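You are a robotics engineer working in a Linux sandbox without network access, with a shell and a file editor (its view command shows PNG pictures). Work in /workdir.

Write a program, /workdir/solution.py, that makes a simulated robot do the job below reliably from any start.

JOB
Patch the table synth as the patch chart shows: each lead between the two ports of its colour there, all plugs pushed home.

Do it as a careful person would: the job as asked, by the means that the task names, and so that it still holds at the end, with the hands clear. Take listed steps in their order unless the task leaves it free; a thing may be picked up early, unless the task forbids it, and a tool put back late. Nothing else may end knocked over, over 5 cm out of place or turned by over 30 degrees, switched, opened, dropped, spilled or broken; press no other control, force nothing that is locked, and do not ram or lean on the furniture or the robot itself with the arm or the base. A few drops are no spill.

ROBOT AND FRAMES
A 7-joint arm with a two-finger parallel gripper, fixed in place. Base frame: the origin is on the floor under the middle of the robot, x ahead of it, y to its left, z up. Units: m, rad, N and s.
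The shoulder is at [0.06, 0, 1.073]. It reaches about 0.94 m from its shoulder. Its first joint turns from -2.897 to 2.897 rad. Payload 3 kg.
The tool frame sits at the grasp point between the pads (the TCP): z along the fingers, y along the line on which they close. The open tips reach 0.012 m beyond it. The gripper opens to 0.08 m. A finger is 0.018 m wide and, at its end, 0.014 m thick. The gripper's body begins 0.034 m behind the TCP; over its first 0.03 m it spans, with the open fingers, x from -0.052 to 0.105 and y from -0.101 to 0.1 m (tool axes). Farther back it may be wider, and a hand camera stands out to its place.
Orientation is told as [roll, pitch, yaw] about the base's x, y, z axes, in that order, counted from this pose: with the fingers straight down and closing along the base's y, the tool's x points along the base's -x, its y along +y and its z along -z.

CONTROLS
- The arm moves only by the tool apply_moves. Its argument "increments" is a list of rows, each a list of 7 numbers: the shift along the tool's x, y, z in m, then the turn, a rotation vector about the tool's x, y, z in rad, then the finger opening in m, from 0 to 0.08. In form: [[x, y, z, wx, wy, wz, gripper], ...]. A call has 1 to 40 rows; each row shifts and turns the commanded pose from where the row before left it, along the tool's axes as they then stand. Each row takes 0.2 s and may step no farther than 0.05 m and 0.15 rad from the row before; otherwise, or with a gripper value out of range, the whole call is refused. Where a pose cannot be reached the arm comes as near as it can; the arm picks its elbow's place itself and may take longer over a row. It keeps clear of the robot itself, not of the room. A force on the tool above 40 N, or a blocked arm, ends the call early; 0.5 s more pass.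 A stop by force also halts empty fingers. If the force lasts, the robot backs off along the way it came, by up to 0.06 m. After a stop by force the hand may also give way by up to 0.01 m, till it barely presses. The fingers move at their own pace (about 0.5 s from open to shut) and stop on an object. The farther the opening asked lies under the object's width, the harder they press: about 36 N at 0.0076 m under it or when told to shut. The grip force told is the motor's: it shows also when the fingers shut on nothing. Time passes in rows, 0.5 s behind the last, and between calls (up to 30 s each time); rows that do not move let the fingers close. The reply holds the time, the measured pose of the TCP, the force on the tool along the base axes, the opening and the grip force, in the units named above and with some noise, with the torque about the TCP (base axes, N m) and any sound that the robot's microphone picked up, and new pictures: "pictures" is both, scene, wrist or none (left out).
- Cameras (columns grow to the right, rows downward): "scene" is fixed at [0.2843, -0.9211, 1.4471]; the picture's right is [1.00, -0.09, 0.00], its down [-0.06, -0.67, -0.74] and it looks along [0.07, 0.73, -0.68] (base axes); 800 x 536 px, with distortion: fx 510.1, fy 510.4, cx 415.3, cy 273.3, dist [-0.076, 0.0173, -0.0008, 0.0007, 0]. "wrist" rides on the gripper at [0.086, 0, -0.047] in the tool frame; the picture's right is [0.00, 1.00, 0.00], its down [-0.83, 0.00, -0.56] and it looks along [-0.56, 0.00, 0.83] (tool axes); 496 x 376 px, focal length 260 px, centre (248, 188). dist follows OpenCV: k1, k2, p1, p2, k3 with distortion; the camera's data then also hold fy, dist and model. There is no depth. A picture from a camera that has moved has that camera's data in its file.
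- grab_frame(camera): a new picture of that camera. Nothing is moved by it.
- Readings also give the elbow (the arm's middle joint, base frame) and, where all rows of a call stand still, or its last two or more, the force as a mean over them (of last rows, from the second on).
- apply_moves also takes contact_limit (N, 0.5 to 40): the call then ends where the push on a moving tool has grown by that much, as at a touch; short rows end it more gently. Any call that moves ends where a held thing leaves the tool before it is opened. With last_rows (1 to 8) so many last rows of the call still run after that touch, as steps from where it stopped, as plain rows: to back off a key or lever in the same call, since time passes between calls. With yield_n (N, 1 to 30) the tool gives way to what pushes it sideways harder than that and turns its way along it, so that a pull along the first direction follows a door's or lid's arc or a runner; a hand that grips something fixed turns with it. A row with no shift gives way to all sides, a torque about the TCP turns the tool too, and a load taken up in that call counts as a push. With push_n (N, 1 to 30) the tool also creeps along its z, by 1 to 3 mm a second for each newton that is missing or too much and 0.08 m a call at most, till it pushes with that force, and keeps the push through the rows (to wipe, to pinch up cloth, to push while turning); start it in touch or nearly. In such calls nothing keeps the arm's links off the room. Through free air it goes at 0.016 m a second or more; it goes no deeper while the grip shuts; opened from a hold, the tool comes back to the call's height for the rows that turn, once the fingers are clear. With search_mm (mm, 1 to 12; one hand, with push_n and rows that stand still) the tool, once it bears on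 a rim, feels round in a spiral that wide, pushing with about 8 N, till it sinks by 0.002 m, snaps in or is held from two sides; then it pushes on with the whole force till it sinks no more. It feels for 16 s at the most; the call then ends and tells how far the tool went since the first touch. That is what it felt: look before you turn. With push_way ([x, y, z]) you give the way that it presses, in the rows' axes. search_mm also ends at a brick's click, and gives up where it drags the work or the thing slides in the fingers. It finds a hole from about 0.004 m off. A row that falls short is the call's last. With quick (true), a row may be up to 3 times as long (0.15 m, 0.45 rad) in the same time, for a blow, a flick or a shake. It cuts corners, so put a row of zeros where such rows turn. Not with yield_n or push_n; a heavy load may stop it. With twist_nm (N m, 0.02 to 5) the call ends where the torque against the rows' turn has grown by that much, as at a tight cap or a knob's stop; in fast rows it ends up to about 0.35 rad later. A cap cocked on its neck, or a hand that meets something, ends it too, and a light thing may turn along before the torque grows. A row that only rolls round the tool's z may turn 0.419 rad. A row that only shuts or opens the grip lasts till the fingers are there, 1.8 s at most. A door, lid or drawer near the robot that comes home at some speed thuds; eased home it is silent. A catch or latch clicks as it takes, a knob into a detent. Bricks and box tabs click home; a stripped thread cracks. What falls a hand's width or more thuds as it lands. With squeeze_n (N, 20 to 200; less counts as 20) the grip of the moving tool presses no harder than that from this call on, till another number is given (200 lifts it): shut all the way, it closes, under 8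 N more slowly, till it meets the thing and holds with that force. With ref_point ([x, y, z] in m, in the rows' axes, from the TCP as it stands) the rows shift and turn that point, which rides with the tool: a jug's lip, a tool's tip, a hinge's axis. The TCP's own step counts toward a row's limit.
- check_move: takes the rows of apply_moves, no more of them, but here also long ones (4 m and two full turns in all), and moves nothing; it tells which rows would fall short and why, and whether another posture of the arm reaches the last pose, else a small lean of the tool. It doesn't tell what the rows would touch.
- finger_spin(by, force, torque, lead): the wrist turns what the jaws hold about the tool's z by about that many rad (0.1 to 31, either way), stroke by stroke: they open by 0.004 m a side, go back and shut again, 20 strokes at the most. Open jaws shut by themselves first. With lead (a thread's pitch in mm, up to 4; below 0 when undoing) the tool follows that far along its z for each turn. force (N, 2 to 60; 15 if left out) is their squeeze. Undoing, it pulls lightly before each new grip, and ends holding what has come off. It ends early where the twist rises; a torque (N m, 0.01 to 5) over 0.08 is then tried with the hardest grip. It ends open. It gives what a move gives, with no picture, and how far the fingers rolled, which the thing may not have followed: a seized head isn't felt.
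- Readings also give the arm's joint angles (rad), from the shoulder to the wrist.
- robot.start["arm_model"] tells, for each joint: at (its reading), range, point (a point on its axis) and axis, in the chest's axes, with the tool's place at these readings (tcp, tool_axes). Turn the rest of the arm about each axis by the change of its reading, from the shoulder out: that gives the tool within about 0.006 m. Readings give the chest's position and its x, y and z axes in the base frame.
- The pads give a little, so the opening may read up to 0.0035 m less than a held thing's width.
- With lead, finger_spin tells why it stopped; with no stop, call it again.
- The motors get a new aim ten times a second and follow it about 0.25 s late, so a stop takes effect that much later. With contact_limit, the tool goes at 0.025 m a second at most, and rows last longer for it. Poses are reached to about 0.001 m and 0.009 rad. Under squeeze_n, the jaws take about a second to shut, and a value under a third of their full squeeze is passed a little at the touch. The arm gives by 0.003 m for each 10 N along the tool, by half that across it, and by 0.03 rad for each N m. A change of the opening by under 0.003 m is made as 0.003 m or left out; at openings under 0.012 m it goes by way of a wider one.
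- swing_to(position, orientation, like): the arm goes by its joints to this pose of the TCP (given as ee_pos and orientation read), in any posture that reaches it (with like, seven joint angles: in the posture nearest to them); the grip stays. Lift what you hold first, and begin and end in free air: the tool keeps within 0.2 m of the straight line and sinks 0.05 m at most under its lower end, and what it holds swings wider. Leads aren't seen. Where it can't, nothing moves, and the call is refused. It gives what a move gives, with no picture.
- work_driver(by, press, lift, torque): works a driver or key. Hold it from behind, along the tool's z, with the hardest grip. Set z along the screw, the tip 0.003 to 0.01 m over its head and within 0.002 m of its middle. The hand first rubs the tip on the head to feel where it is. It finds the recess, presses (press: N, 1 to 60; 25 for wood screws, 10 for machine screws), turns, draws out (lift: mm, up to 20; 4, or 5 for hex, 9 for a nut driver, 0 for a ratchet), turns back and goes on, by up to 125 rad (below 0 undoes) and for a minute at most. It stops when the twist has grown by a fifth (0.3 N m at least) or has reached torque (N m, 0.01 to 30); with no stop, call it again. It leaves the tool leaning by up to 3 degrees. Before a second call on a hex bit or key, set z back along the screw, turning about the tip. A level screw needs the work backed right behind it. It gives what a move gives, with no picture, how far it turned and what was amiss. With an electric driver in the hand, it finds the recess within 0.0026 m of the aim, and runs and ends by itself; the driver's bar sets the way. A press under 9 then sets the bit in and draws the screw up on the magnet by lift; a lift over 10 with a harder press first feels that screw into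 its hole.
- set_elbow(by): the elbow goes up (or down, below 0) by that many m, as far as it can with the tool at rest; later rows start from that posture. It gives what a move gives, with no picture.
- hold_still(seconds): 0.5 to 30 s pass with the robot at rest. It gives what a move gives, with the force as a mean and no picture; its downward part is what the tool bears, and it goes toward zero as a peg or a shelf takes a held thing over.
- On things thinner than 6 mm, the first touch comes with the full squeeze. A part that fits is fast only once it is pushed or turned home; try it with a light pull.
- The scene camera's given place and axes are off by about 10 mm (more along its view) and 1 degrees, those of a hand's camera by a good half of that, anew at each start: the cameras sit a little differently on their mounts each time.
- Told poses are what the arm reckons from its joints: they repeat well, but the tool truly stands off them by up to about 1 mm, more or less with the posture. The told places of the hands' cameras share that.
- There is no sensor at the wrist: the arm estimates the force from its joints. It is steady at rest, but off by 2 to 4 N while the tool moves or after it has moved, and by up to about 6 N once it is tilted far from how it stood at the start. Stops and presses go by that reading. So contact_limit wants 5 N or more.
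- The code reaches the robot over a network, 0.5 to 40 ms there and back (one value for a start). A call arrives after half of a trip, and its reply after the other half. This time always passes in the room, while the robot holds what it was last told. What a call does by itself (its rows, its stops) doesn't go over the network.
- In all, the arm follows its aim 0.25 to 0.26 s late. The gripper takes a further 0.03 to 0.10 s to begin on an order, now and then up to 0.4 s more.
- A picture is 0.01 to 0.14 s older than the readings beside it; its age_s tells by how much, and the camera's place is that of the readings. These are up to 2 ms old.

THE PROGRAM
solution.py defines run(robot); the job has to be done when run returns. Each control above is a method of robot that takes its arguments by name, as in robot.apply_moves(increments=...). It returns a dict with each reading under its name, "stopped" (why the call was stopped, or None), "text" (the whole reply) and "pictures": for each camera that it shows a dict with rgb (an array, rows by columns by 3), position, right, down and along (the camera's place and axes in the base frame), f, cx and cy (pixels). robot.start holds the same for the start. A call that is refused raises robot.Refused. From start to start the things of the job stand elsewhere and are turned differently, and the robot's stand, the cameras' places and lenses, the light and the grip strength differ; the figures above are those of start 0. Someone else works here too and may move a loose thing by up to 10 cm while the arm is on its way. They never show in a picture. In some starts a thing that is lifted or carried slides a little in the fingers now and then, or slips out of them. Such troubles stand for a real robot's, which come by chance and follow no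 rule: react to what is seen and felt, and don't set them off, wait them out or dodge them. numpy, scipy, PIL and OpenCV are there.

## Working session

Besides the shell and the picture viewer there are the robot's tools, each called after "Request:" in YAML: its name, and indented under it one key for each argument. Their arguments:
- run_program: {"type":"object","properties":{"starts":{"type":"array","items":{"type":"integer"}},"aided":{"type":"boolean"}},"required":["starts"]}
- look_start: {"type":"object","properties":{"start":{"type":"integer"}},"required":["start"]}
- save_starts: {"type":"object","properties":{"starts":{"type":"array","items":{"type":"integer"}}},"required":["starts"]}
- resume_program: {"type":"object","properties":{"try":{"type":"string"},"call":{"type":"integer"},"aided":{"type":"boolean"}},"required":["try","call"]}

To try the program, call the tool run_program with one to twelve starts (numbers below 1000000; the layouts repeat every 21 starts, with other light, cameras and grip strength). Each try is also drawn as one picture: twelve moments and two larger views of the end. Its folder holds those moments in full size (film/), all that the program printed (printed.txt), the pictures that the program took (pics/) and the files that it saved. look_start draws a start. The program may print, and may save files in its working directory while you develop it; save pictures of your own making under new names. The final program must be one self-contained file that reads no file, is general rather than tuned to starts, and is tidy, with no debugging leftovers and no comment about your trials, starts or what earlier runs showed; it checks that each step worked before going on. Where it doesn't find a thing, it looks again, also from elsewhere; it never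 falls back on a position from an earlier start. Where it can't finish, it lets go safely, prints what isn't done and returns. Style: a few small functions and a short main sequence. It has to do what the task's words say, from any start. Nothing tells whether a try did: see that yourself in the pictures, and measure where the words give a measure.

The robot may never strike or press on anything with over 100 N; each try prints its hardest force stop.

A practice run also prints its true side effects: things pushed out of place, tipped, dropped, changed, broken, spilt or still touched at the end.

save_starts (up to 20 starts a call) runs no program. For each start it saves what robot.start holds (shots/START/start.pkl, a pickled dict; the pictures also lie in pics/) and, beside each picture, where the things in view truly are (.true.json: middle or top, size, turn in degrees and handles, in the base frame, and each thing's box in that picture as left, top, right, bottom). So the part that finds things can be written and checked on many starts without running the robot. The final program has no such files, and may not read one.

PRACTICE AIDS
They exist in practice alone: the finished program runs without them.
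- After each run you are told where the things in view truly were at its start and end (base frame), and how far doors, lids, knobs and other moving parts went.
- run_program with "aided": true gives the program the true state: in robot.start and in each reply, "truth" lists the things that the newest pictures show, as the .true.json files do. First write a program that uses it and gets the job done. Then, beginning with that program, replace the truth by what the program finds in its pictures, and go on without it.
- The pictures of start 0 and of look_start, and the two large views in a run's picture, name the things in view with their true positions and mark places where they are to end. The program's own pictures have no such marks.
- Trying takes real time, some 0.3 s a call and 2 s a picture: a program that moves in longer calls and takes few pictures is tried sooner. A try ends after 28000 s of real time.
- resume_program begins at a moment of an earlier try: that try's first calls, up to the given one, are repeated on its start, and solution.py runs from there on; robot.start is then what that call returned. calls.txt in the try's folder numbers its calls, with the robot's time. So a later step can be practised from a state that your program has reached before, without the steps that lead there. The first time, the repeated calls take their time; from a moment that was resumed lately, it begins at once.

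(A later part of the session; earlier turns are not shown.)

```bash
cd /workdir && cat src/b_see.py src/c_plug.py src/z_dbg.py; cat dev/brief.py; cat build.sh
```

```text
# ---------------------------------------------------------------- pictures

class View:
    """A hand camera's picture; mount is the camera's shift and turn from where it is said to sit."""

    def __init__(self, picture, mount):
        self.picture, self.rgb = picture, np.asarray(picture["rgb"])
        axes = np.array([picture["right"], picture["down"], picture["along"]], float).T
        self.camera = Frame(picture["position"] + axes @ mount[:3], axes @ turn(mount[3:]))

    def pixel(self, points):
        seen = self.camera.into(points)
        flat = seen[..., :2] / np.maximum(seen[..., 2:], 1e-3)
        return flat * self.picture["f"] + [self.picture["cx"] - 0.5, self.picture["cy"] - 0.5]

    def sample(self, image, points, outside=0):
        pixels = self.pixel(points).astype(np.float32)
        return cv2.remap(image, pixels[..., 0], pixels[..., 1], cv2.INTER_LINEAR, borderValue=(outside,) * 3)


def smooth(image, sigma):
    return cv2.GaussianBlur(image, (0, 0), sigma)


def peaks(score, least, apart):
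    top = (score >= cv2.dilate(score, np.ones((apart, apart), np.uint8))) & (score > least)
    return tuple(np.argwhere(top)[np.argsort(-score[top])].T)


def log_grey(rgb):
    return np.log(rgb.astype(np.float32).mean(-1) + 8)


def tint(rgb, white):
    """Hue in degrees, saturation and brightness, on log scales counted from white."""
    c = np.log(np.asarray(rgb, np.float32) + 10) - np.log(np.float32(white) + 10)
    u, v = c[..., 0] - c[..., 1], c[..., 2] - c[..., 1]
    return np.degrees(np.arctan2(v, u)), np.hypot(u, v), c.max(-1)


def hue_gap(hue, colour):
    return abs((hue - HUES[colour][0] + 180) % 360 - 180)


def likeness(rgb, white, colour):
    """How well each pixel fits a lead's colour, from 0 to 1."""
    hue, saturation, brightness = tint(smooth(rgb, 0.6), white)
    if colour == "white":
        return ramp(saturation, 0.42, 0.16) * ramp(brightness, -0.75, -0.35)
    like = ramp(hue_gap(hue, colour) / HUES[colour][1], 1.4, 0.8) * ramp(brightness, -1.7, -1.2)
    if colour == "orange":                                    # wood has the same hue, but glows less
        wood = np.float32((hue_gap(hue, colour) < 18) & (saturation > 0.35) & (brightness > -0.8))
        glow = saturation + brightness
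        usual = cv2.blur(glow * wood, (91, 91)) / (cv2.blur(wood, (91, 91)) + 0.01)
        return like * ramp(glow - np.clip(usual, 0.2, 0.6), 0.08, 0.36) * ramp(saturation, 0.4, 0.6)
    return like * (ramp(saturation, 0.6, 0.95) if colour == "yellow" else ramp(saturation, 0.3, 0.65))


# ---------------------------------------------------------------- the panel and the chart in pictures

def ring_score(top, step):
    """How much each place of a picture from above looks like the middle of a port's dark ring."""
    grey = smooth(log_grey(top), 0.5)
    paper = cv2.morphologyEx(grey, cv2.MORPH_CLOSE, np.ones((2 * int(0.0125 / step) + 1,) * 2, np.uint8))
    dark = ramp(paper - grey, 0, 0.3)
    n = int(0.014 / step) + 1
    i, j = np.mgrid[-n:n + 1, -n:n + 1] * step
    sectors = []
    for angle in np.arange(8) * np.pi / 4:
        wedge = np.maximum(np.cos(np.arctan2(j, i) - angle) - 0.8, 0)
        inner, outer = wedge * (abs(np.hypot(i, j) - 0.0065) < 0.002), wedge * (abs(np.hypot(i, j) - 0.0118) < 0.0017)
        sectors.append(cv2.filter2D(dark, -1, np.float32(inner / inner.sum() - outer / outer.sum())))
    return np.sort(sectors, 0)[1:5].mean(0)


def has_header(view, panel):
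    """Whether the black band with paper on both sides runs behind the ports."""
    before, band, behind = (view.sample(view.rgb, lattice(Frame(panel.out([x, 0, 0]), panel.axes), (0.004, 0.13), 0.002))
                            for x in (0.062, 0.086, 0.1))
    paper = np.percentile(before.min(-1), 70)
    return np.percentile(band.max(-1), 25) < 0.8 * paper and np.percentile(behind.min(-1), 80) > 0.75 * paper


def find_port_grid(view, height, least):
    """The frame, scaled to fit, in which at least so many ports show at about this height; else None."""
    eye, axis = view.camera.origin, view.camera.axes[:, 2]
    points = lattice(level(eye + axis * (height - eye[2]) / axis[2]), (0.45, 0.45), 0.0015)
    top = view.sample(view.rgb, points)
    pale = cv2.blur(cv2.cvtColor(top, cv2.COLOR_RGB2HSV)[..., 1], (15, 15)) <= 100
    rings = points[peaks(ring_score(top, 0.0015) * pale, 0.15, 15)][:60]
    most, best = least, None
    for a, b, row in product(rings, rings, (-1, 0, 1)):
        scale = length(a - b) / (5 * PORT_PITCH)
        if abs(scale - 1) < 0.125:
            axes = turn((bearing(a - b) - np.pi / 2) * UP) * scale
            grid = Frame((a + b) / 2 + axes[:, 0] * row * PORT_PITCH, axes)
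            miss = length(grid.out(GRID * PORT_PITCH)[:, None] - rings).min(1)
            votes = np.maximum(1 - (miss / 0.007) ** 2, 0).sum()
            if votes > most and has_header(view, grid):
                most, best = votes, grid
    return best


def ring_pixels(view, panel, reach):
    """The pixels of the middles of those rings that show within reach of their places, by port number."""
    rays, radii = heading(np.arange(32) * np.pi / 16), np.arange(0.0058, 0.0126, 0.0002)
    grey, found = log_grey(view.rgb), {}
    for number, place in enumerate(panel.out(GRID * PORT_PITCH)):
        points = lattice(level(place), (reach + 0.02,) * 2, 0.001)
        score = ring_score(view.sample(view.rgb, points), 0.001)[20:-20, 20:-20]
        middle = points[20:-20, 20:-20].reshape(-1, 3)[score.argmax()]
        profile = view.sample(grey, middle + rays[:, None] * radii[:, None], np.nan)
        rise = np.maximum(np.nan_to_num(profile[:, 4:] - profile[:, :-4]), 0) ** 2
        rise *= (rise > 0.3 * rise.max(1, keepdims=True)) * (np.ptp(profile, axis=1, keepdims=True) < 0.7)
        clear = rise.max(1) > 0.001
        if score.max() < 0.15 or clear.sum() < 20:
            continue
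        rim = rise[clear] @ radii[2:-2] / rise[clear].sum(1)
        terms, weights = np.c_[rays[clear, :2], np.ones(len(rim))], np.ones(len(rim))
        for _ in range(8):
            circle = np.linalg.lstsq(terms * weights[:, None], rim * weights, rcond=None)[0]
            weights = 1 / (1 + ((terms @ circle - rim) / 0.0005) ** 2)
        if weights.sum() > 16 and abs(circle[2] - 0.009) < 0.0015:
            found[number] = view.pixel(middle + [*circle[:2], 0])
    return found


def fit_panel(shots, panel, mount, slack):
    """The panel's frame and the camera's mount that explain the rings in the shots.

    slack tells how far the panel's x, y, z and yaw and the mount's six numbers may be off.
    """
    start = np.r_[panel.origin, panel.yaw, mount]

    def misses(change):
        x = start + change * slack
        ports = level(x[:3], x[3]).out(GRID * PORT_PITCH)
        rows = [View(picture, x[4:]).pixel(ports[list(rings)]) - list(rings.values()) for picture, rings in shots if rings]
        return np.r_[np.vstack(rows).ravel(), change]

    change = np.zeros(10)
    for pixels in (5, 0.5):
        change = least_squares(misses, change, loss="soft_l1", f_scale=pixels).x
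    x = start + change * slack
    return level(x[:3], x[3]), x[4:]


def paper_white(view, panel):
    rgb = view.sample(view.rgb, lattice(panel, (0.06, 0.14), 0.004)).reshape(-1, 3)
    rgb = rgb[rgb.min(1) > 0]
    return np.median(rgb[rgb.sum(1) >= np.median(rgb.sum(1))], 0)


def find_chart(view, panel):
    """How well the chart fits, and its frame: from the middle of its foot, x up its face, y to its left."""
    darkest = smooth(view.rgb.min(-1).astype(np.float32), 1)
    paper = cv2.blur(cv2.dilate(darkest, np.ones((25, 25), np.uint8)), (15, 15))
    ink = np.clip(1.1 - darkest / np.maximum(paper, 60), 0.2, 0.7)
    discs, across = GRID * CHART_PITCH + [CHART_RISE, 0, 0], np.linspace(-0.13, 0.13, 27)
    inked = [list(product(0.235 + both(0.004), across, [0])),
             (discs[:, None] + 0.004 * heading(np.arange(4) * np.pi / 2)).reshape(-1, 3)]
    blank = [list(product(0.235 + both(0.011), across, [0])),
             (discs[:, None] + 0.012 * heading(np.arange(2, 7) * np.pi / 4)).reshape(-1, 3),
             list(product(np.linspace(0.1, 0.24, 15), both(0.14, 0.15, 0.17), [0]))]
    lean, table = turn([0, -CHART_LEAN, 0]), panel.origin[2] - SYNTH_HEIGHT
    marks = np.vstack(inked + blank) @ lean.T
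    weights = np.concatenate([np.full(len(part), sign / len(part)) for sign, parts in ((1, inked), (-1, blank)) for part in parts])

    def score(x, image=ink):
        points = marks @ turn(-x[:, 2:] * UP) + np.c_[x[:, :2], np.full(len(x), table)][:, None]
        return view.sample(image, points, 0.7) @ weights + 0.2

    tries = np.array([[*panel.out([x, y, 0])[:2], panel.yaw + yaw] for x, y, yaw in
                      product(np.arange(0.12, 0.42, 0.008), np.arange(-0.24, 0.24, 0.012), np.arange(-0.6, 0.6, 0.05))])
    rough = np.concatenate([score(part, smooth(ink, 2)) for part in np.array_split(tries, 8)])
    fit, x = max((climb(score, x, [0.005, 0.008, 0.03]) for x in tries[np.argsort(-rough)[:20]]), key=lambda found: found[0])
    return fit, Frame([*x[:2], table], turn(x[2] * UP) @ lean)


def read_patch(view, chart):
    """The ports that the chart marks, by colour."""
    patch, circle = {}, heading(np.arange(16) * np.pi / 8)
    for port, disc in zip(PORTS, GRID * CHART_PITCH + [CHART_RISE, 0, 0]):
        inside, around = (view.sample(view.rgb, chart.out(disc + radius * circle)[None])[0] for radius in (0.003, 0.0125))
        hue, saturation, _ = tint(np.median(inside, 0), np.percentile(around, 75, axis=0))
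        if saturation > 0.35:
            patch.setdefault(min(HUES, key=lambda colour: hue_gap(hue, colour)), []).append(port)
        elif np.median(inside) > 0.975 * np.percentile(around, 75):
            patch.setdefault("white", []).append(port)
    return patch


# ---------------------------------------------------------------- plugs in pictures

def strip(along, across, weight):
    s, t = np.meshgrid(np.arange(*along, 0.002), across)
    return np.c_[s.ravel(), t.ravel(), np.full(s.size, weight / s.size)]


# Where a plug's colour should and should not show: rows of (toward the pin, across, weight).
OUTLINE = np.vstack([strip((-0.015, 0.016), both(0.0015, 0.004, 0.0056), 0.65),
                     strip((-0.015, 0.016), both(0.0084, 0.0100), -0.45),
                     strip((0.0155, 0.016), both(0.001, 0.003, 0.005), 0.12),
                     strip((-0.0155, -0.015), both(0.003, 0.005), 0.08),
                     strip((0.0185, 0.023), both(0.001, 0.003, 0.005), -0.3),
                     strip((-0.023, -0.0185), both(0.0062, 0.0075), -0.15),
                     strip((-0.030, -0.019), both(0.0007), 0.15)])


def outline_score(sights, plugs):
    """How well plugs, rows of (barrel's x, y, z, pin's azimuth, rise), fit pairs of a view and its likeness."""
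    middles, ways = plugs[:, :3], heading(plugs[:, 3], plugs[:, 4])
    along, across, weights = OUTLINE.T
    bulge = np.sqrt(np.maximum(BARREL_RADIUS ** 2 - across ** 2, 0)) * np.clip(along / 0.015, -1, 1)
    scores = []
    for view, like in sights:
        rays = middles - view.camera.origin
        sides = np.cross(ways, rays)
        slant = np.minimum(abs((ways * rays).sum(1)) / length(sides), 2)
        points = (middles[:, None] + (along + slant[:, None] * bulge)[..., None] * ways[:, None]
                  + across[:, None] * (sides / length(sides)[:, None])[:, None])
        scores.append(view.sample(like, points) @ weights)
    return np.mean(scores, 0)


def fit_plug(sights, guess, table):
    """The score and the plug that fit best near the guess; lying flat on the table wins in doubt."""
    def flat(x):
        return np.c_[x[:, :2], np.full(len(x), table + BARREL_RADIUS), x[:, 2], np.zeros(len(x))]

    fits = []
    for start in (guess, guess * [1, 1, 1, 1, -1] + [0, 0, 0, np.pi, 0]):
        score, plug = climb(lambda x: outline_score(sights, x), start, [0.002, 0.002, 0.002, 0.1, 0.1])
        fits.append((score - 0.08, plug))
        score, plug = climb(lambda x: outline_score(sights, flat(x)), plug[[0, 1, 3]], [0.002, 0.002, 0.1], 10, 40)
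        fits.append((score, flat(plug[None])[0]))
    return max(fits, key=lambda fit: fit[0])


def find_plugs(sights, table):
    """The plugs that two views show, as (score, plug), the best first."""
    (view, like), (other_view, other_like) = sights
    eye = view.camera.origin
    points = lattice(level([*eye[:2], table + BARREL_RADIUS]), (0.45, 0.45), 0.002)
    top = view.sample(like, points)
    fits = []
    for spot in points[peaks(smooth(top, 2.2) - 0.6 * smooth(top, 9), 0.2, 5)][:14]:
        ray = spot + np.arange(-0.04, 0.09, 0.002)[:, None] * (eye - spot) / (eye - spot)[2]
        match = other_view.sample(smooth(other_like, 2.5) - 0.6 * smooth(other_like, 10), ray[None])[0]
        best = 0.2
        for middle, rises in ((spot, [0]), (ray[match.argmax()], [-1, -0.5, 0, 0.5, 1])):
            rise, azimuth, along, across = np.array(list(product(rises, np.arange(16) * np.pi / 8, both(0.003, 0.01), (-0.004, 0, 0.004)))).T
            tries = np.c_[middle + heading(azimuth, rise) * along[:, None] + heading(azimuth + np.pi / 2) * across[:, None], azimuth, rise]
            scores = outline_score(sights, tries)
            if scores.max() > best:
                best = scores.max()
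                fits.append(fit_plug(sights, tries[scores.argmax()], table))
    found = []
    for score, plug in sorted(fits, key=lambda fit: -fit[0]):
        gaps = [Frame(other[:3], turn(other[3] * UP) @ turn([0, -other[4], 0])).into(plug[:3]) for _, other in found]
        if score > 0.4 and all(abs(gap[0]) > 0.05 or length(gap[1:]) > 0.01 for gap in gaps):
            found.append((score, plug))
    return found


def find_pin(shots, x):
    """Where the held pin shows on the plane at this x of the tool frame: clearness, y, z of its root and its tip."""
    step = 0.00025
    ys, zs = np.arange(-0.01, 0.01, step), np.arange(0.012, 0.09, 2 * step)
    plane = np.stack([np.full((len(zs), len(ys)), x), *np.meshgrid(ys, zs)], -1)
    edges = 0
    for view, hand in shots:
        image = np.log(view.sample(view.rgb, hand.out(plane)).astype(np.float32) + 10)
        contrast = ramp(length(image[:, 8:] - image[:, :-8]), 0.03, 0.3)
        edges = edges + np.minimum(contrast[:, 25:], contrast[:, :-25]) / len(shots)
    totals = np.cumsum(edges - 0.35, 0)
    best = (-np.inf,)
    for rows in range(32, 66):
        gain = totals[rows:] - totals[:-rows]
        root, column = np.unravel_index(gain.argmax(), gain.shape)
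        best = max(best, (gain.max() / 48, ys[column] + 16.5 * step, zs[root] + step, zs[root + rows] + step))
    return best




# ======== practice logging
import pickle as _pk, time as _tm, io as _io, contextlib as _cl
np.set_printoptions(precision=4, suppress=True, linewidth=200)
_log = open('log.txt', 'w'); _S = {'n': 0, 'job': None, 'tag': '', 'calls': 0, 'sum': []}
def L(*a): print(*a, file=_log, flush=True)
def _fmt(v):
    if isinstance(v, View): return 'V'
    if isinstance(v, Frame): return f'F({v.origin},{v.yaw:.4f})'
    if isinstance(v, (list, tuple)): return '[' + ', '.join(_fmt(x) for x in v) + ']'
    if isinstance(v, np.ndarray): return str(v) if v.size < 12 else 'arr'
    if isinstance(v, float): return f'{v:.4f}'
    return str(v)
def _wrap(owner, name, res=True):
    f = getattr(owner, name) if owner else globals()[name]
    def g(*a, **k):
        old = _S['tag']; _S['tag'] = name; t = _tm.process_time(); args = _fmt(a[1:] if owner else a)
        if owner: L(f'> {name} {args} call {_S["calls"]} t {_S["job"].arm.reading["clock"]} q {_S["job"].arm.reading["joint angles"]}')
        try: r = f(*a, **k)
        except Trouble as e: L(f'! {name}: {e}'); raise
        finally: _S['tag'] = old
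        if res and r is not None: L(f'< {name} {_fmt(r)} cpu {_tm.process_time() - t:.1f}')
        return r
    setattr(owner, name, g) if owner else globals().__setitem__(name, g)
for _n in _WRAP_JOB if '_WRAP_JOB' in globals() else 'patch_plug loose_plugs best_grasp pick stand_up measure_tip enter push_home let_go find_leads read_chart lay_out tow check_patch locate'.split():
    if hasattr(Job, _n): _wrap(Job, _n)
for _n in ('find_pin', 'find_chart', 'read_patch'):
    if _n in globals(): _wrap(None, _n)
class _Robot:
    def __init__(s, r): s.r = r; s.start = r.start; s.Refused = r.Refused
    def __getattr__(s, n):
        f = getattr(s.r, n)
        def g(**k):
            o = f(**k); _S['calls'] += 1; job = _S['job']
            if n == 'grab_frame':
                _S['n'] += 1; d = dict(o['pictures'][k['camera']]); a = job.arm
                d.update(pose=a.pose, mount=a.mount, truth=o.get('truth'), white=job.white, seated=list(job.seated),
                         panel=job.panel and (job.panel.origin, job.panel.yaw), chart=job.chart and (job.chart.origin, job.chart.axes), colour=_S.get('colour'))
                nm = f'{_S["n"]:03d}_{_S["tag"]}'; _pk.dump(d, open(nm + '.pkl', 'wb')); L('  pic', nm)
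                for t in o.get('truth') or []:
                    if 'plug' in t['name'] and length(np.array(t['centre']) - a.pose[:3]) < 0.03: L('   truth in hand', t['name'], tool(a.pose).into(t['centre']), t.get('tilt'))
            elif n == 'check_move':
                if 'would fall short' in o: L('  short', str(o['would fall short'])[:150])
            elif 'out of reach' in o['text'] or n == 'swing_to':
                L('  reach', _S['calls'], n, o['joint angles'], o['text'][o['text'].find('out of reach'):][:150].split('\n')[0])
            elif o['stopped'] or o.get('heard') or 'push_n' in k or max(map(abs, o['force'])) > 5:
                L('  ', _S['calls'], {a: b for a, b in k.items() if a not in ('increments', 'push_way')}, o['ee_pos'], o['orientation'], 'F', o['force'], o['gripper_width'], o.get('heard', ''), str(o['stopped'])[:75])
            return o
        return g
_init = Job.__init__
def _init2(s, r): _S['job'] = s; _init(s, r)
Job.__init__ = _init2
_pp = Job.patch_plug
def _pp2(s, colour, *a): _S['colour'] = colour; return _pp(s, colour, *a)
Job.patch_plug = _pp2
def dbg_look(job):
    job.arm.look()
def print(*a, **k):
    import builtins
    if 'file' not in k: builtins.print(*a, file=_log, flush=True); _S['sum'].append(' '.join(map(str, a)))
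    else: builtins.print(*a, **k)
_run = run
def run(robot):
    _run(_Robot(robot)); _S['tag'] = 'end'; _S['job'].arm.look(); open('summary.txt', 'w').write('\n'.join(_S['sum']) + '\n')
import sys,re
for d in sys.argv[1:]:
    print('==',d); out=''
    for l in open(d+'/log.txt'):
        l=l.rstrip()
        if l.startswith('> patch_plug'):
            print(out); m=re.match(r'> patch_plug \[(\w+).*call (\d+) t (\S+)',l); out=f'{m[1]} c{m[2]} t{float(m[3]):.0f}:'; push=0; seen=False
        elif l.startswith('BACK'): out+=' B'+l[5:]
        elif l.startswith('< best_grasp'):
            v=[float(x) for x in re.findall(r'-?\d+\.\d*',l)]
            out+=f' g(r{v[8]:.1f} p{v[9]:.2f} w{v[15]:.1f} L{v[18]*1000:.0f})' if '_g' in out[-2:] else ''
            out=out.replace('_g','') if 'g(' in out[-30:] else out+'_g'
        elif 'truth in hand' in l and not seen and 'MT' in out: seen=True; out+=' '+re.sub(r'\s+',' ',l[l.index('['):])
        elif l.startswith('> measure_tip'): out+=' MT'+l[15:21]
        elif l.startswith('> tow'): out+=' TOW'
        elif l.startswith('> find_leads') and out: out+=' SEARCH'
        elif l.startswith('  pic') and 'pick' in l and ' pic' not in out: out+=' pic'+l[6:9]
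        elif 'push_n' in l: out+=('s' if "'push_n': 15" in l else 'P')+(' snap' if 'snap' in l else '')
        elif l.startswith('> push_home'): out+=' '
        elif l.startswith('! ') and not l.startswith('! patch_plug'): out+=' !'+l[2:60] if '!' not in out else ''
        elif l.startswith('  short'): out+='~'
        elif 'thud' in l: out+=' THUD'
        elif 'above 40' in l or 'blocked' in l or 'left the' in l: out+=' STOP'
        elif l.startswith('not done') or l.startswith('Not') or l.startswith('All'): out+='\n'+l
    print(out)
#!/bin/bash
# build.sh [clean|extra files]
cd /workdir
cat src/a_geo.py src/b_see.py src/c_plug.py src/d_arm.py src/e_job.py > sol.py
if [ "$1" = clean ]; then cp sol.py solution.py; else cat sol.py "$@" src/z_dbg.py > solution.py; fi
python3 -c "import ast;ast.parse(open('solution.py').read())"
```

Request:
run_program:
  starts: [0,5,9,14]
  aided: true

```text
start 0: the program ran to its end; ended at 1231 s after 706 calls; force stops 4, the hardest at 52 N; side effects: none; picture: runs/022_start0/film.png
truly, at the start (base frame, m): red lead middle [0.458, 0.152, 0.733]; red plug middle [0.461, 0.03, 0.737], turned 19.0 degrees; red plug middle [0.497, 0.036, 0.737], turned 24.0 degrees; yellow lead middle [0.321, -0.586, 0.733]; yellow plug middle [0.312, -0.464, 0.737], turned 168.0 degrees; yellow plug middle [0.348, -0.466, 0.737], turned 45.0 degrees; orange lead middle [0.313, 0.221, 0.733]; orange plug middle [0.305, 0.098, 0.737], turned 174.0 degrees; orange plug middle [0.341, 0.101, 0.737], turned 150.0 degrees; purple lead middle [0.566, -0.544, 0.733]; purple plug middle [0.506, -0.437, 0.737], turned -167.0 degrees; purple plug middle [0.539, -0.424, 0.737], turned 70.0 degrees; blue lead middle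 [0.575, 0.206, 0.733]; blue plug middle [0.575, 0.083, 0.737], turned 25.0 degrees; blue plug middle [0.61, 0.088, 0.737], turned 175.0 degrees; green lead middle [0.414, 0.228, 0.735]
truly, at the end (base frame, m): red lead middle [0.485, -0.152, 0.816]; red plug middle [0.467, -0.075, 0.781], turned -127.0 degrees; red plug middle [0.474, -0.122, 0.782], turned -88.0 degrees; yellow lead middle [0.417, -0.106, 0.815]; yellow plug middle [0.48, -0.17, 0.781], turned 161.0 degrees; yellow plug middle [0.426, -0.129, 0.781], turned 167.0 degrees; orange lead middle [0.44, -0.12, 0.795]; orange plug middle [0.487, -0.217, 0.781], turned 141.0 degrees; orange plug middle [0.379, -0.135, 0.781], turned -126.0 degrees; purple lead middle [0.403, -0.208, 0.8]; purple plug middle [0.42, -0.081, 0.781], turned -43.0 degrees; purple plug middle [0.446, -0.271, 0.781], turned -98.0 degrees; blue lead middle [0.432, -0.27, 0.806]; blue plug middle [0.494, -0.265, 0.781], turned 89.0 degrees; blue plug middle [0.433, -0.176, 0.781], turned 124.0 degrees; green lead middle [0.458, -0.334, 0.801]

start 5: the program ran to its end; ended at 929 s after 551 calls; force stops 3, the hardest at 40 N; side effects: none; picture: runs/022_start5/film.png
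truly, at the start (base frame, m): red lead middle [0.051, 0.727, 0.734]; red plug middle [0.111, 0.621, 0.737], turned 162.0 degrees; red plug middle [0.135, 0.639, 0.737], turned -86.0 degrees; yellow lead middle [0.483, 0.042, 0.733]; yellow plug middle [0.386, 0.118, 0.737], turned -145.0 degrees; yellow plug middle [0.413, 0.143, 0.737], turned 92.0 degrees; orange lead middle [-0.035, 0.592, 0.734]; orange plug middle [0.019, 0.481, 0.737], turned 35.0 degrees; orange plug middle [0.048, 0.502, 0.737], turned 36.0 degrees; purple lead middle [0.62, 0.194, 0.734]; purple plug middle [0.54, 0.291, 0.737], turned -145.0 degrees; purple plug middle [0.57, 0.302, 0.737], turned -147.0 degrees; blue lead middle [0.087, 0.734, 0.734]; blue plug middle [0.19, 0.667, 0.737], turned -117.0 degrees; blue plug middle [0.204, 0.7, 0.737], turned -114.0 degrees; green lead middle [-0.025, 0.634, 0.734]
truly, at the end (base frame, m): red lead middle [0.111, 0.697, 0.733]; red plug middle [0.176, 0.596, 0.737], turned 171.0 degrees; red plug middle [0.189, 0.604, 0.737], turned 176.0 degrees; yellow lead middle [0.336, 0.398, 0.831]; yellow plug middle [0.255, 0.428, 0.782], turned -41.0 degrees; yellow plug middle [0.323, 0.436, 0.781], turned -31.0 degrees; orange lead middle [0.318, 0.348, 0.839]; orange plug middle [0.361, 0.406, 0.781], turned 144.0 degrees; orange plug middle [0.226, 0.39, 0.781], turned -24.0 degrees; purple lead middle [0.332, 0.427, 0.82]; purple plug middle [0.369, 0.339, 0.781], turned -25.0 degrees; purple plug middle [0.218, 0.457, 0.781], turned -58.0 degrees; blue lead middle [0.389, 0.344, 0.824]; blue plug middle [0.399, 0.377, 0.781], turned 139.0 degrees; blue plug middle [0.293, 0.398, 0.781], turned -178.0 degrees; green lead middle [0.076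, 0.474, 0.733]

start 9: the program ran to its end; ended at 1186 s after 700 calls; force stops 0; side effects: none; picture: runs/022_start9/film.png
truly, at the start (base frame, m): red lead middle [0.589, 0.48, 0.733]; red plug middle [0.569, 0.359, 0.737], turned 15.0 degrees; red plug middle [0.605, 0.358, 0.737], turned 13.0 degrees; yellow lead middle [0.385, -0.255, 0.733]; yellow plug middle [0.409, -0.134, 0.737], turned -1.0 degrees; yellow plug middle [0.443, -0.146, 0.737], turned -8.0 degrees; orange lead middle [0.422, 0.48, 0.733]; orange plug middle [0.418, 0.358, 0.737], turned 176.0 degrees; orange plug middle [0.454, 0.362, 0.737], turned 152.0 degrees; purple lead middle [0.635, -0.222, 0.733]; purple plug middle [0.616, -0.101, 0.737], turned 173.0 degrees; purple plug middle [0.652, -0.101, 0.737], turned 50.0 degrees; blue lead middle [0.666, 0.503, 0.733]; blue plug middle [0.659, 0.38, 0.737], turned 22.0 degrees; blue plug middle [0.695, 0.383, 0.737], turned 172.0 degrees; green lead middle [0.53, 0.526, 0.733]
truly, at the end (base frame, m): red lead middle [0.638, 0.255, 0.809]; red plug middle [0.597, 0.241, 0.781], turned -138.0 degrees; red plug middle [0.593, 0.193, 0.781], turned -90.0 degrees; yellow lead middle [0.574, 0.235, 0.821]; yellow plug middle [0.589, 0.145, 0.785], turned 177.0 degrees; yellow plug middle [0.545, 0.197, 0.781], turned 97.0 degrees; orange lead middle [0.571, 0.185, 0.81]; orange plug middle [0.585, 0.098, 0.781], turned -68.0 degrees; orange plug middle [0.498, 0.201, 0.781], turned -115.0 degrees; purple lead middle [0.586, 0.15, 0.804]; purple plug middle [0.549, 0.245, 0.781], turned -46.0 degrees; purple plug middle [0.534, 0.053, 0.781], turned -53.0 degrees; blue lead middle [0.6, 0.098, 0.803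]; blue plug middle [0.582, 0.05, 0.781], turned 119.0 degrees; blue plug middle [0.541, 0.149, 0.781], turned 173.0 degrees; green lead middle [0.584, 0.019, 0.818]

start 14: the program ran to its end; ended at 1128 s after 644 calls; force stops 2, the hardest at 52 N; side effects: none; picture: runs/022_start14/film.png
truly, at the start (base frame, m): red lead middle [0.479, 0.152, 0.733]; red plug middle [0.458, 0.032, 0.737], turned 15.0 degrees; red plug middle [0.494, 0.03, 0.737], turned 13.0 degrees; yellow lead middle [0.376, -0.62, 0.733]; yellow plug middle [0.333, -0.505, 0.737], turned -179.0 degrees; yellow plug middle [0.368, -0.497, 0.737], turned 55.0 degrees; orange lead middle [0.282, 0.151, 0.733]; orange plug middle [0.302, 0.03, 0.737], turned -164.0 degrees; orange plug middle [0.337, 0.042, 0.737], turned -165.0 degrees; purple lead middle [0.54, -0.561, 0.736]; purple plug middle [0.533, -0.438, 0.737], turned -175.0 degrees; purple plug middle [0.571, -0.447, 0.737], turned 162.0 degrees; blue lead middle [0.565, 0.134, 0.733]; blue plug middle [0.534, 0.015, 0.737], turned 10.0 degrees; blue plug middle [0.569, 0.011, 0.737], turned 160.0 degrees; green lead middle [0.422, 0.134, 0.733]
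truly, at the end (base frame, m): red lead middle [0.489, -0.062, 0.806]; red plug middle [0.477, -0.135, 0.781], turned -72.0 degrees; red plug middle [0.475, -0.087, 0.782], turned -78.0 degrees; yellow lead middle [0.522, -0.315, 0.788]; yellow plug middle [0.486, -0.403, 0.755], turned 125.0 degrees; yellow plug middle [0.478, -0.183, 0.781], turned -104.0 degrees; orange lead middle [0.409, -0.037, 0.803]; orange plug middle [0.381, -0.138, 0.782], turned -179.0 degrees; orange plug middle [0.441, 0.029, 0.737], turned 47.0 degrees; purple lead middle [0.456, -0.207, 0.816]; purple plug middle [0.433, -0.28, 0.781], turned 110.0 degrees; purple plug middle [0.427, -0.088, 0.781], turned -114.0 degrees; blue lead middle [0.416, -0.277, 0.827]; blue plug middle [0.481, -0.279, 0.781], turned 81.0 degrees; blue plug middle [0.43, -0.184, 0.781], turned 133.0 degrees; green lead middle [0.465, -0.329, 0.801]
```

```bash
cd /workdir && python3 dev/brief.py runs/022_start*
```

```text
== runs/022_start0

white c21 t47:_g pic013_g MT[4, 2] PP snap
white c59 t116:_g pic019_g MT[5, 0] PPP snap !push_home: a plug gave way while it was pushed
white c100 t184: SEARCH_g pic031 !pick: a plug is no longer where it was
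purple c123 t233:_g pic035_g MT[4, 1] [-0.005 0.0005 0.0279] 0 PP snap
purple c166 t304:_g pic041_g MT[0, 1] [-0.0047 0.0002 0.0258] 0 P snap
blue c204 t367:_g pic047_g MT[4, 0] [-0.0037 -0. 0.0271] 2 PP snap
blue c246 t443:_g pic053_g MT[2, 1] PP snap
red c287 t507:_g pic059_g MT[1, 0] [-0.0036 0.0002 0.0265] 1 PP snap
red c325 t575:_g pic065_g MT[0, 0] [-0.0058 0.0003 0.0277] 1 PP snap
orange c362 t635:_g pic071_g MT[1, 2] [-0.0045 0.0002 0.0272] 1 PP snap
orange c404 t702:_g pic077_g MT[3, 0] [ 0.0051 -0.0003 0.0233] 2 P snap
green c441 t772:_g pic083_g MT[3, 1] !enter: the pin does not find its port
green c512 t882:_g pic089_g MT[3, 1] P snap
green c553 t956:_g pic095_g !pick: something lies in the fingers' way
yellow c573 t988:_g pic099_g MT[1, 1] [0.0161 0.0001 0.0149] 67 PPPPPPP !push_home: a plug does not snap home
yellow c625 t1083:_g pic105_g MT[1, 1] [-0.0052 0.0002 0.0294] 1 P snap
yellow c666 t1160:_g pic111_g MT[2, 0] [0.0031 0.0001 0.0213] 1 PPPPP snap
not done: {'green': [(5, 1)], 'white': [(5, 0)]}
== runs/022_start14

white c21 t46:_g pic013_g MT[4, 2] PP snap
white c61 t117:_g pic019_g MT[5, 0] PPP snap
purple c101 t185:_g pic025_g MT[4, 1] [-0.0042 0.0001 0.0295] 3 PPP snap
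purple c144 t261:_g pic031_g MT[0, 1] [-0.0057 -0.0002 0.0282] 2 PPP snap
green c181 t324:_g pic037_g MT[3, 1] P snap
green c221 t400:_g pic043_g MT[5, 1] PP snap
red c258 t461:_g pic049_g MT[1, 0] [-0.0042 0. 0.0258] 4 PP snap
red c303 t535:_g pic055_g MT[0, 0] [-0.0051 0.0004 0.0252] 2 PPPPPP snap
orange c352 t613:_g pic061_g MT[1, 2] P !push_home: a plug gave way while it was pushed
orange c398 t694:_g pic067_g MT[1, 2] [-0.0043 0.0002 0.0265] 0 PPP snap !push_home: a plug gave way while it was pushed
blue c441 t774:_g pic073_g MT[4, 0] [-0.0037 0.0003 0.0295] 1 PPP snap
blue c489 t856:_g pic079_g MT[2, 1] [-0.0055 0.0005 0.0274] 2 PPP snap
yellow c526 t918:_g pic085_g MT[2, 0] [-0.003 -0.0005 0.0255] 0 PP snap
yellow c568 t985:_g pic091_g MT[1, 1] [-0.0073 -0.0001 0.0232] 14 !measure_tip: the plug does not stand in the fingers
yellow c606 t1056:_g pic097_g MT[1, 1] !measure_tip: the plug does not stand in the fingers
not done: {'yellow': [(1, 1)], 'orange': [(1, 2), (3, 0)]}
== runs/022_start5

white c21 t44:_g pic013_g MT[4, 2] PP snap
white c61 t116:_g pic019_g MT[5, 0] PPP snap
purple c99 t181:_g pic025_g MT[4, 1] [-0.0051 0.0005 0.0282] 1 P snap
purple c141 t249:_g pic031_g MT[0, 1] [-0.004 -0.0005 0.0258] 5 PP snap
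blue c181 t314:_g pic037_g MT[4, 0] [-0.006 -0.0003 0.0269] 2 PPP snap
blue c222 t389:_g pic043_g MT[2, 1] PPPP snap
red c263 t454:_g pic049_g !pick: the fingers missed a plug
red c286 t507:_g pic053_g !pick: the fingers missed a plug
green c312 t559:_g pic057_g STOP !stand_up: a plug slipped out
green c341 t602:_g pic061_g !pick: something lies in the fingers' way
orange c362 t628:_g pic065_g MT[3, 0] [-0.004 0.0005 0.0269] 3 P snap
orange c402 t698:_g pic071_g MT[1, 2] [-0.0049 -0. 0.0286] 2 PP snap
yellow c440 t761:_g pic077_g MT[2, 0] [-0.003 -0.0005 0.0256] 3 PPP snap
yellow c502 t848:_g pic083_g MT[1, 1] [0.0013 0.0003 0.0224] 4 PPPPPPPPPP snap
not done: {'red': [(0, 0), (1, 0)], 'green': [(3, 1), (5, 1)]}
== runs/022_start9

purple c21 t44:_g pic013_g MT[4, 1] PPP snap
purple c67 t120:_g pic019_g MT[0, 1] PPPP snap
white c107 t188:_g pic025_g MT[4, 2] P snap
white c142 t250:_g pic031_g MT[5, 0] PPPP snap
blue c182 t320:_g pic037_g MT[4, 0] PPP snap
blue c226 t396:_g pic043_g MT[2, 1] !measure_tip: the plug does not stand in the fingers
blue c264 t461:_g pic049_g MT[2, 1] PP snap
green c303 t523:_g pic055_g MT[3, 1] PPP snap
green c342 t595:_g pic061_g MT[5, 1] PPP snap
red c383 t660:_g pic067_g MT[1, 0] PP snap
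red c428 t733:_g pic073_g MT[0, 0] PP snap
orange c474 t802:_g pic079_g MT[1, 2] PP snap
orange c515 t868:_g pic085_g MT[3, 0] [0.0076 0. 0.0288] 2 !enter: the pin does not find its port
orange c577 t964:_g pic091_g MT[3, 0] PPP snap
yellow c616 t1026:_g pic097_g MT[1, 1] [-0.0053 0.0003 0.0279] 1 P snap
yellow c654 t1101:_g pic103_g MT[2, 0] [0.0072 0.0001 0.0258] 1 PPPPPPPP
not done: {}
```

View /workdir/runs/022_start0/film.png

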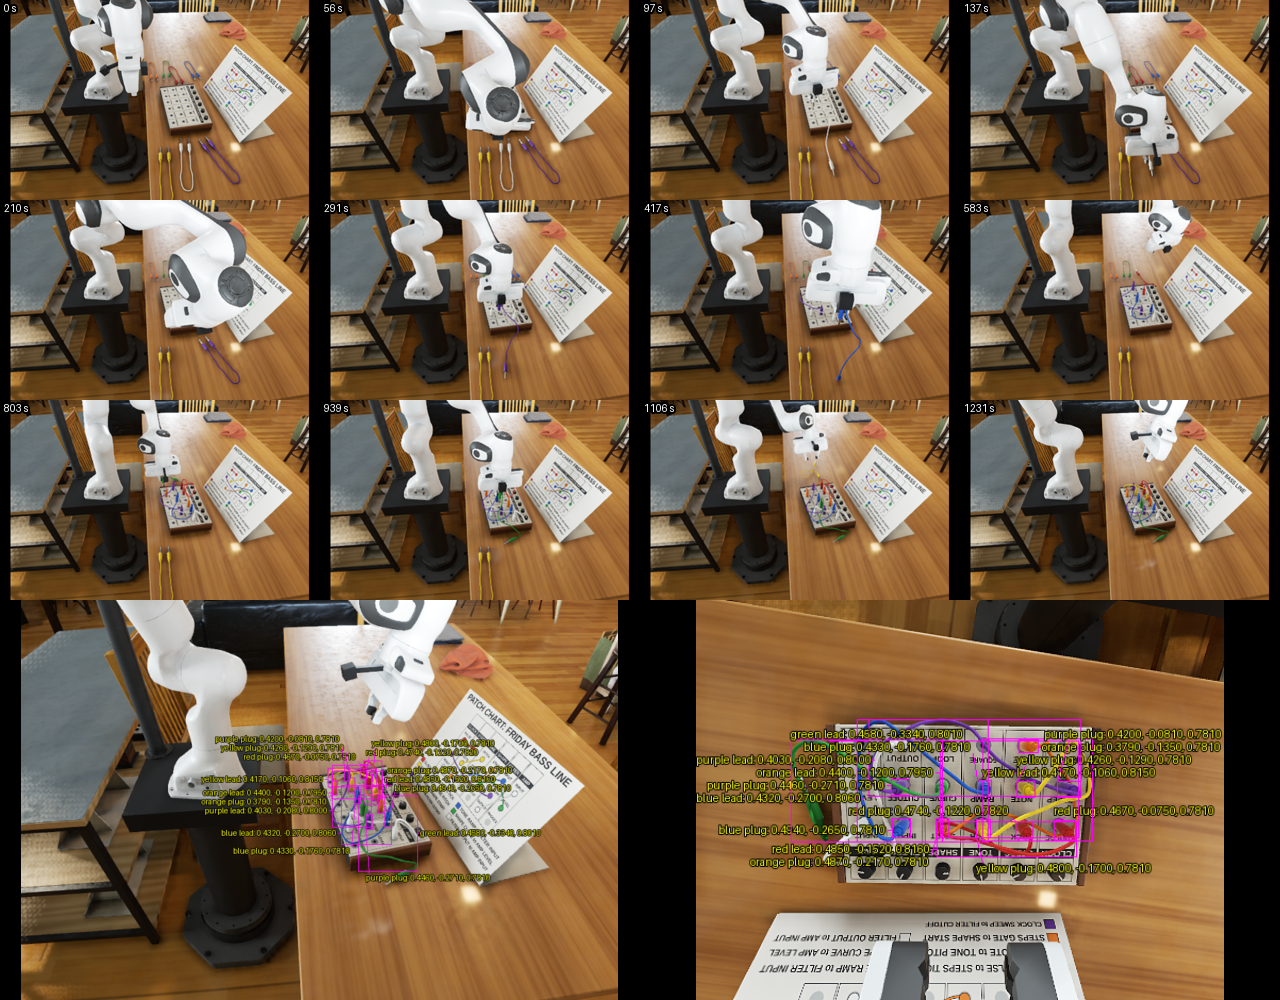

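```bash
cd /workdir && cat dev/show.sh; grep -n -B12 -A10 "gave way" runs/022_start0/log.txt | cut -c1-230 | head -60; echo ------; grep -n -B8 -A6 "! push_home" runs/022_start14/log.txt | cut -c1-230
```

```text
awk -v a="call $2 " -v n=$3 'index($0,"> patch_plug")&&index($0,a){f=1} f&&n-->0' runs/$1/log.txt | grep -v "^> best_grasp\|^> loose_plugs\|^< locate" | cut -c1-${4:-190}
96-> measure_tip [[5, 0], [-0.0057  0.      0.0623], -1.5030] call 83 t 164.4 q [-0.761, 0.274, 0.117, 2.309, -0.051, 0.562, 0.901]
97-  pic 021_measure_tip
98-   88 {'contact_limit': 6} [0.4696, -0.3138, 0.8372] [-0.002, -0.003, -1.503] F [-0.2, 1.5, -0.2] 0.0128  stopped in row 5: the force on the tool changed by as much as was asked; th
99-  pic 022_measure_tip
100-< find_pin [0.6279909, 0.0004, 0.0378, 0.0643] cpu 0.0
101-< measure_tip [-0.0069  0.0004  0.0638] cpu 0.3
102-> enter [[5, 0], [-0.0069  0.0004  0.0638], -1.5030, 0.0180] call 91 t 170.9 q [-0.789, 0.309, 0.143, 2.311, -0.077, 0.531, 0.918]
103-< enter [ 0.4809 -0.3135  0.8373  0.      0.018  -1.503 ] cpu 0.0
104-> push_home [[ 0.4809 -0.3135  0.8373  0.      0.018  -1.503 ]] call 94 t 175.0 q [-0.782, 0.386, 0.129, 2.3, -0.082, 0.469, 0.916]
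105-   95 {'push_n': 29, 'yield_n': 1} [0.4818, -0.3142, 0.8105] [0.0, 0.014, -1.502] F [-1.7, 3.7, 27.7] 0.0128  None
106-   96 {'push_n': 29, 'yield_n': 1} [0.4815, -0.3142, 0.8104] [0.003, 0.01, -1.503] F [0.0, 1.7, 28.5] 0.0128  None
107-   97 {'push_n': 29, 'yield_n': 1} [0.4815, -0.3138, 0.8068] [0.007, 0.01, -1.503] F [1.0, 1.3, 3.0] 0.0128 snap stopped in row 5: the force on the tool passed its limit at 52 N (the readi
108:! push_home: a plug gave way while it was pushed
109:! patch_plug: a plug gave way while it was pushed
110:white: a plug gave way while it was pushed
111-> let_go [white] call 97 t 179.7 q [-0.771, 0.419, 0.119, 2.297, -0.087, 0.433, 0.918]
112-   98 {'contact_limit': 10} [0.4812, -0.3135, 0.8072] [0.005, 0.01, -1.502] F [1.6, 1.1, 1.6] 0.0128  stopped in row 3: the force on the tool changed by as much as was asked; th
113-> patch_plug [white] call 100 t 184.2 q [-0.777, 0.183, 0.134, 2.304, -0.021, 0.658, 0.874]
114-> pick [white] call 100 t 184.2 q [-0.777, 0.183, 0.134, 2.304, -0.021, 0.658, 0.874]
115-> locate [white] call 100 t 184.2 q [-0.777, 0.183, 0.134, 2.304, -0.021, 0.658, 0.874]
116-  pic 023_locate
117-  pic 024_locate
118-> loose_plugs [white, [V, V]] call 104 t 193.0 q [-1.077, 0.145, 0.072, 2.347, -1.061, 0.358, -1.576]
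119-< loose_plugs [] cpu 1.9
120-> find_leads [[white]] call 104 t 193.0 q [-1.077, 0.145, 0.072, 2.347, -1.061, 0.358, -1.576]
------
342-  pic 064_measure_tip
343-< find_pin [0.45611933, 0.0026, 0.0388, 0.0688] cpu 0.0
344-< measure_tip [-0.0067  0.0027  0.0685] cpu 0.3
345-> enter [[1, 2], [-0.0067  0.0027  0.0685], 1.3410, 0.0148] call 388 t 676.4 q [1.489, 0.305, -1.735, 2.84, 0.728, 0.459, -2.271]
346-   392 {'contact_limit': 6} [0.3817, -0.1443, 0.8332] [0.004, 0.019, 1.342] F [0.9, 0.0, 1.4] 0.0131  stopped in row 7: the force on the tool changed by as much as was asked; th
347-< enter [ 0.3814 -0.1447  0.8428  0.      0.0148  1.341 ] cpu 0.0
348-> push_home [[ 0.3814 -0.1447  0.8428  0.      0.0148  1.341 ]] call 392 t 681.2 q [1.178, 0.23, -1.424, 2.833, 0.658, 0.346, -2.213]
349-   393 {'push_n': 14, 'yield_n': 1} [0.3806, -0.1438, 0.8308] [0.014, 0.007, 1.346] F [0.2, 0.6, -0.8] 0.0126  stopped in row 4: the force on the tool passed its limit at 40 N (the readi
350:! push_home: a plug gave way while it was pushed
351-! patch_plug: a plug gave way while it was pushed
352-orange: a plug gave way while it was pushed
353-> let_go [orange] call 393 t 682.5 q [1.138, 0.222, -1.389, 2.831, 0.653, 0.351, -2.218]
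354-   396 {'contact_limit': 6} [0.4321, 0.0812, 0.7967] [0.002, 0.002, 1.342] F [-0.5, 0.0, 2.5] 0.0129  stopped in row 4: the force on the tool changed by as much as was asked; th
355-> patch_plug [orange] call 398 t 693.8 q [2.103, 0.585, -1.751, 2.717, 0.895, 0.768, -1.758]
356-  reach 400 swing_to [0.389, -0.009, -0.176, 1.864, -0.003, 1.285, -0.775] N
--
383-< measure_tip [-0.0033  0.0004  0.063 ] cpu 0.3
384-> enter [[1, 2], [-0.0033  0.0004  0.063 ], 1.3390, -0.0376] call 433 t 762.0 q [0.367, -0.113, -0.857, 2.878, -0.255, 0.344, -1.587]
385-   435 {'contact_limit': 6} [0.3797, -0.1431, 0.8249] [0.005, -0.035, 1.341] F [1.5, 2.1, -2.4] 0.0129  stopped in row 7: the force on the tool changed by as much as was asked; th
386-< enter [ 0.3799 -0.1437  0.837   0.     -0.0376  1.339 ] cpu 0.0
387-> push_home [[ 0.3799 -0.1437  0.837   0.     -0.0376  1.339 ]] call 435 t 765.0 q [0.506, 0.058, -0.873, 2.859, 0.295, 0.267, -1.991]
388-   436 {'push_n': 14, 'yield_n': 1} [0.3802, -0.1429, 0.8186] [0.003, -0.037, 1.34] F [-0.4, 1.5, 8.9] 0.0129  None
389-   437 {'push_n': 29, 'yield_n': 1} [0.3801, -0.1423, 0.8096] [-0.002, -0.037, 1.339] F [-0.9, 1.5, 15.4] 0.0129  None
390-   438 {'push_n': 29, 'yield_n': 1} [0.3802, -0.1423, 0.8069] [-0.002, -0.037, 1.339] F [1.1, 0.0, 2.5] 0.0129 snap stopped in row 3: the force on the tool passed its limit at 52 N (the readi
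391:! push_home: a plug gave way while it was pushed
392-! patch_plug: a plug gave way while it was pushed
393-orange: a plug gave way while it was pushed
394-> let_go [orange] call 438 t 769.0 q [0.394, 0.157, -0.681, 2.827, 0.62, 0.236, -2.225]
395-   439 {'contact_limit': 10} [0.3801, -0.142, 0.8078] [-0.002, -0.039, 1.339] F [-2.2, 1.4, 7.0] 0.0129  stopped in row 2: the force on the tool changed by as much as was asked; th
396-> patch_plug [blue] call 441 t 773.9 q [0.269, -0.37, -0.799, 2.855, -0.408, 0.597, -1.489]
397-> pick [blue] call 441 t 773.9 q [0.269, -0.37, -0.799, 2.855, -0.408, 0.597, -1.489]
```

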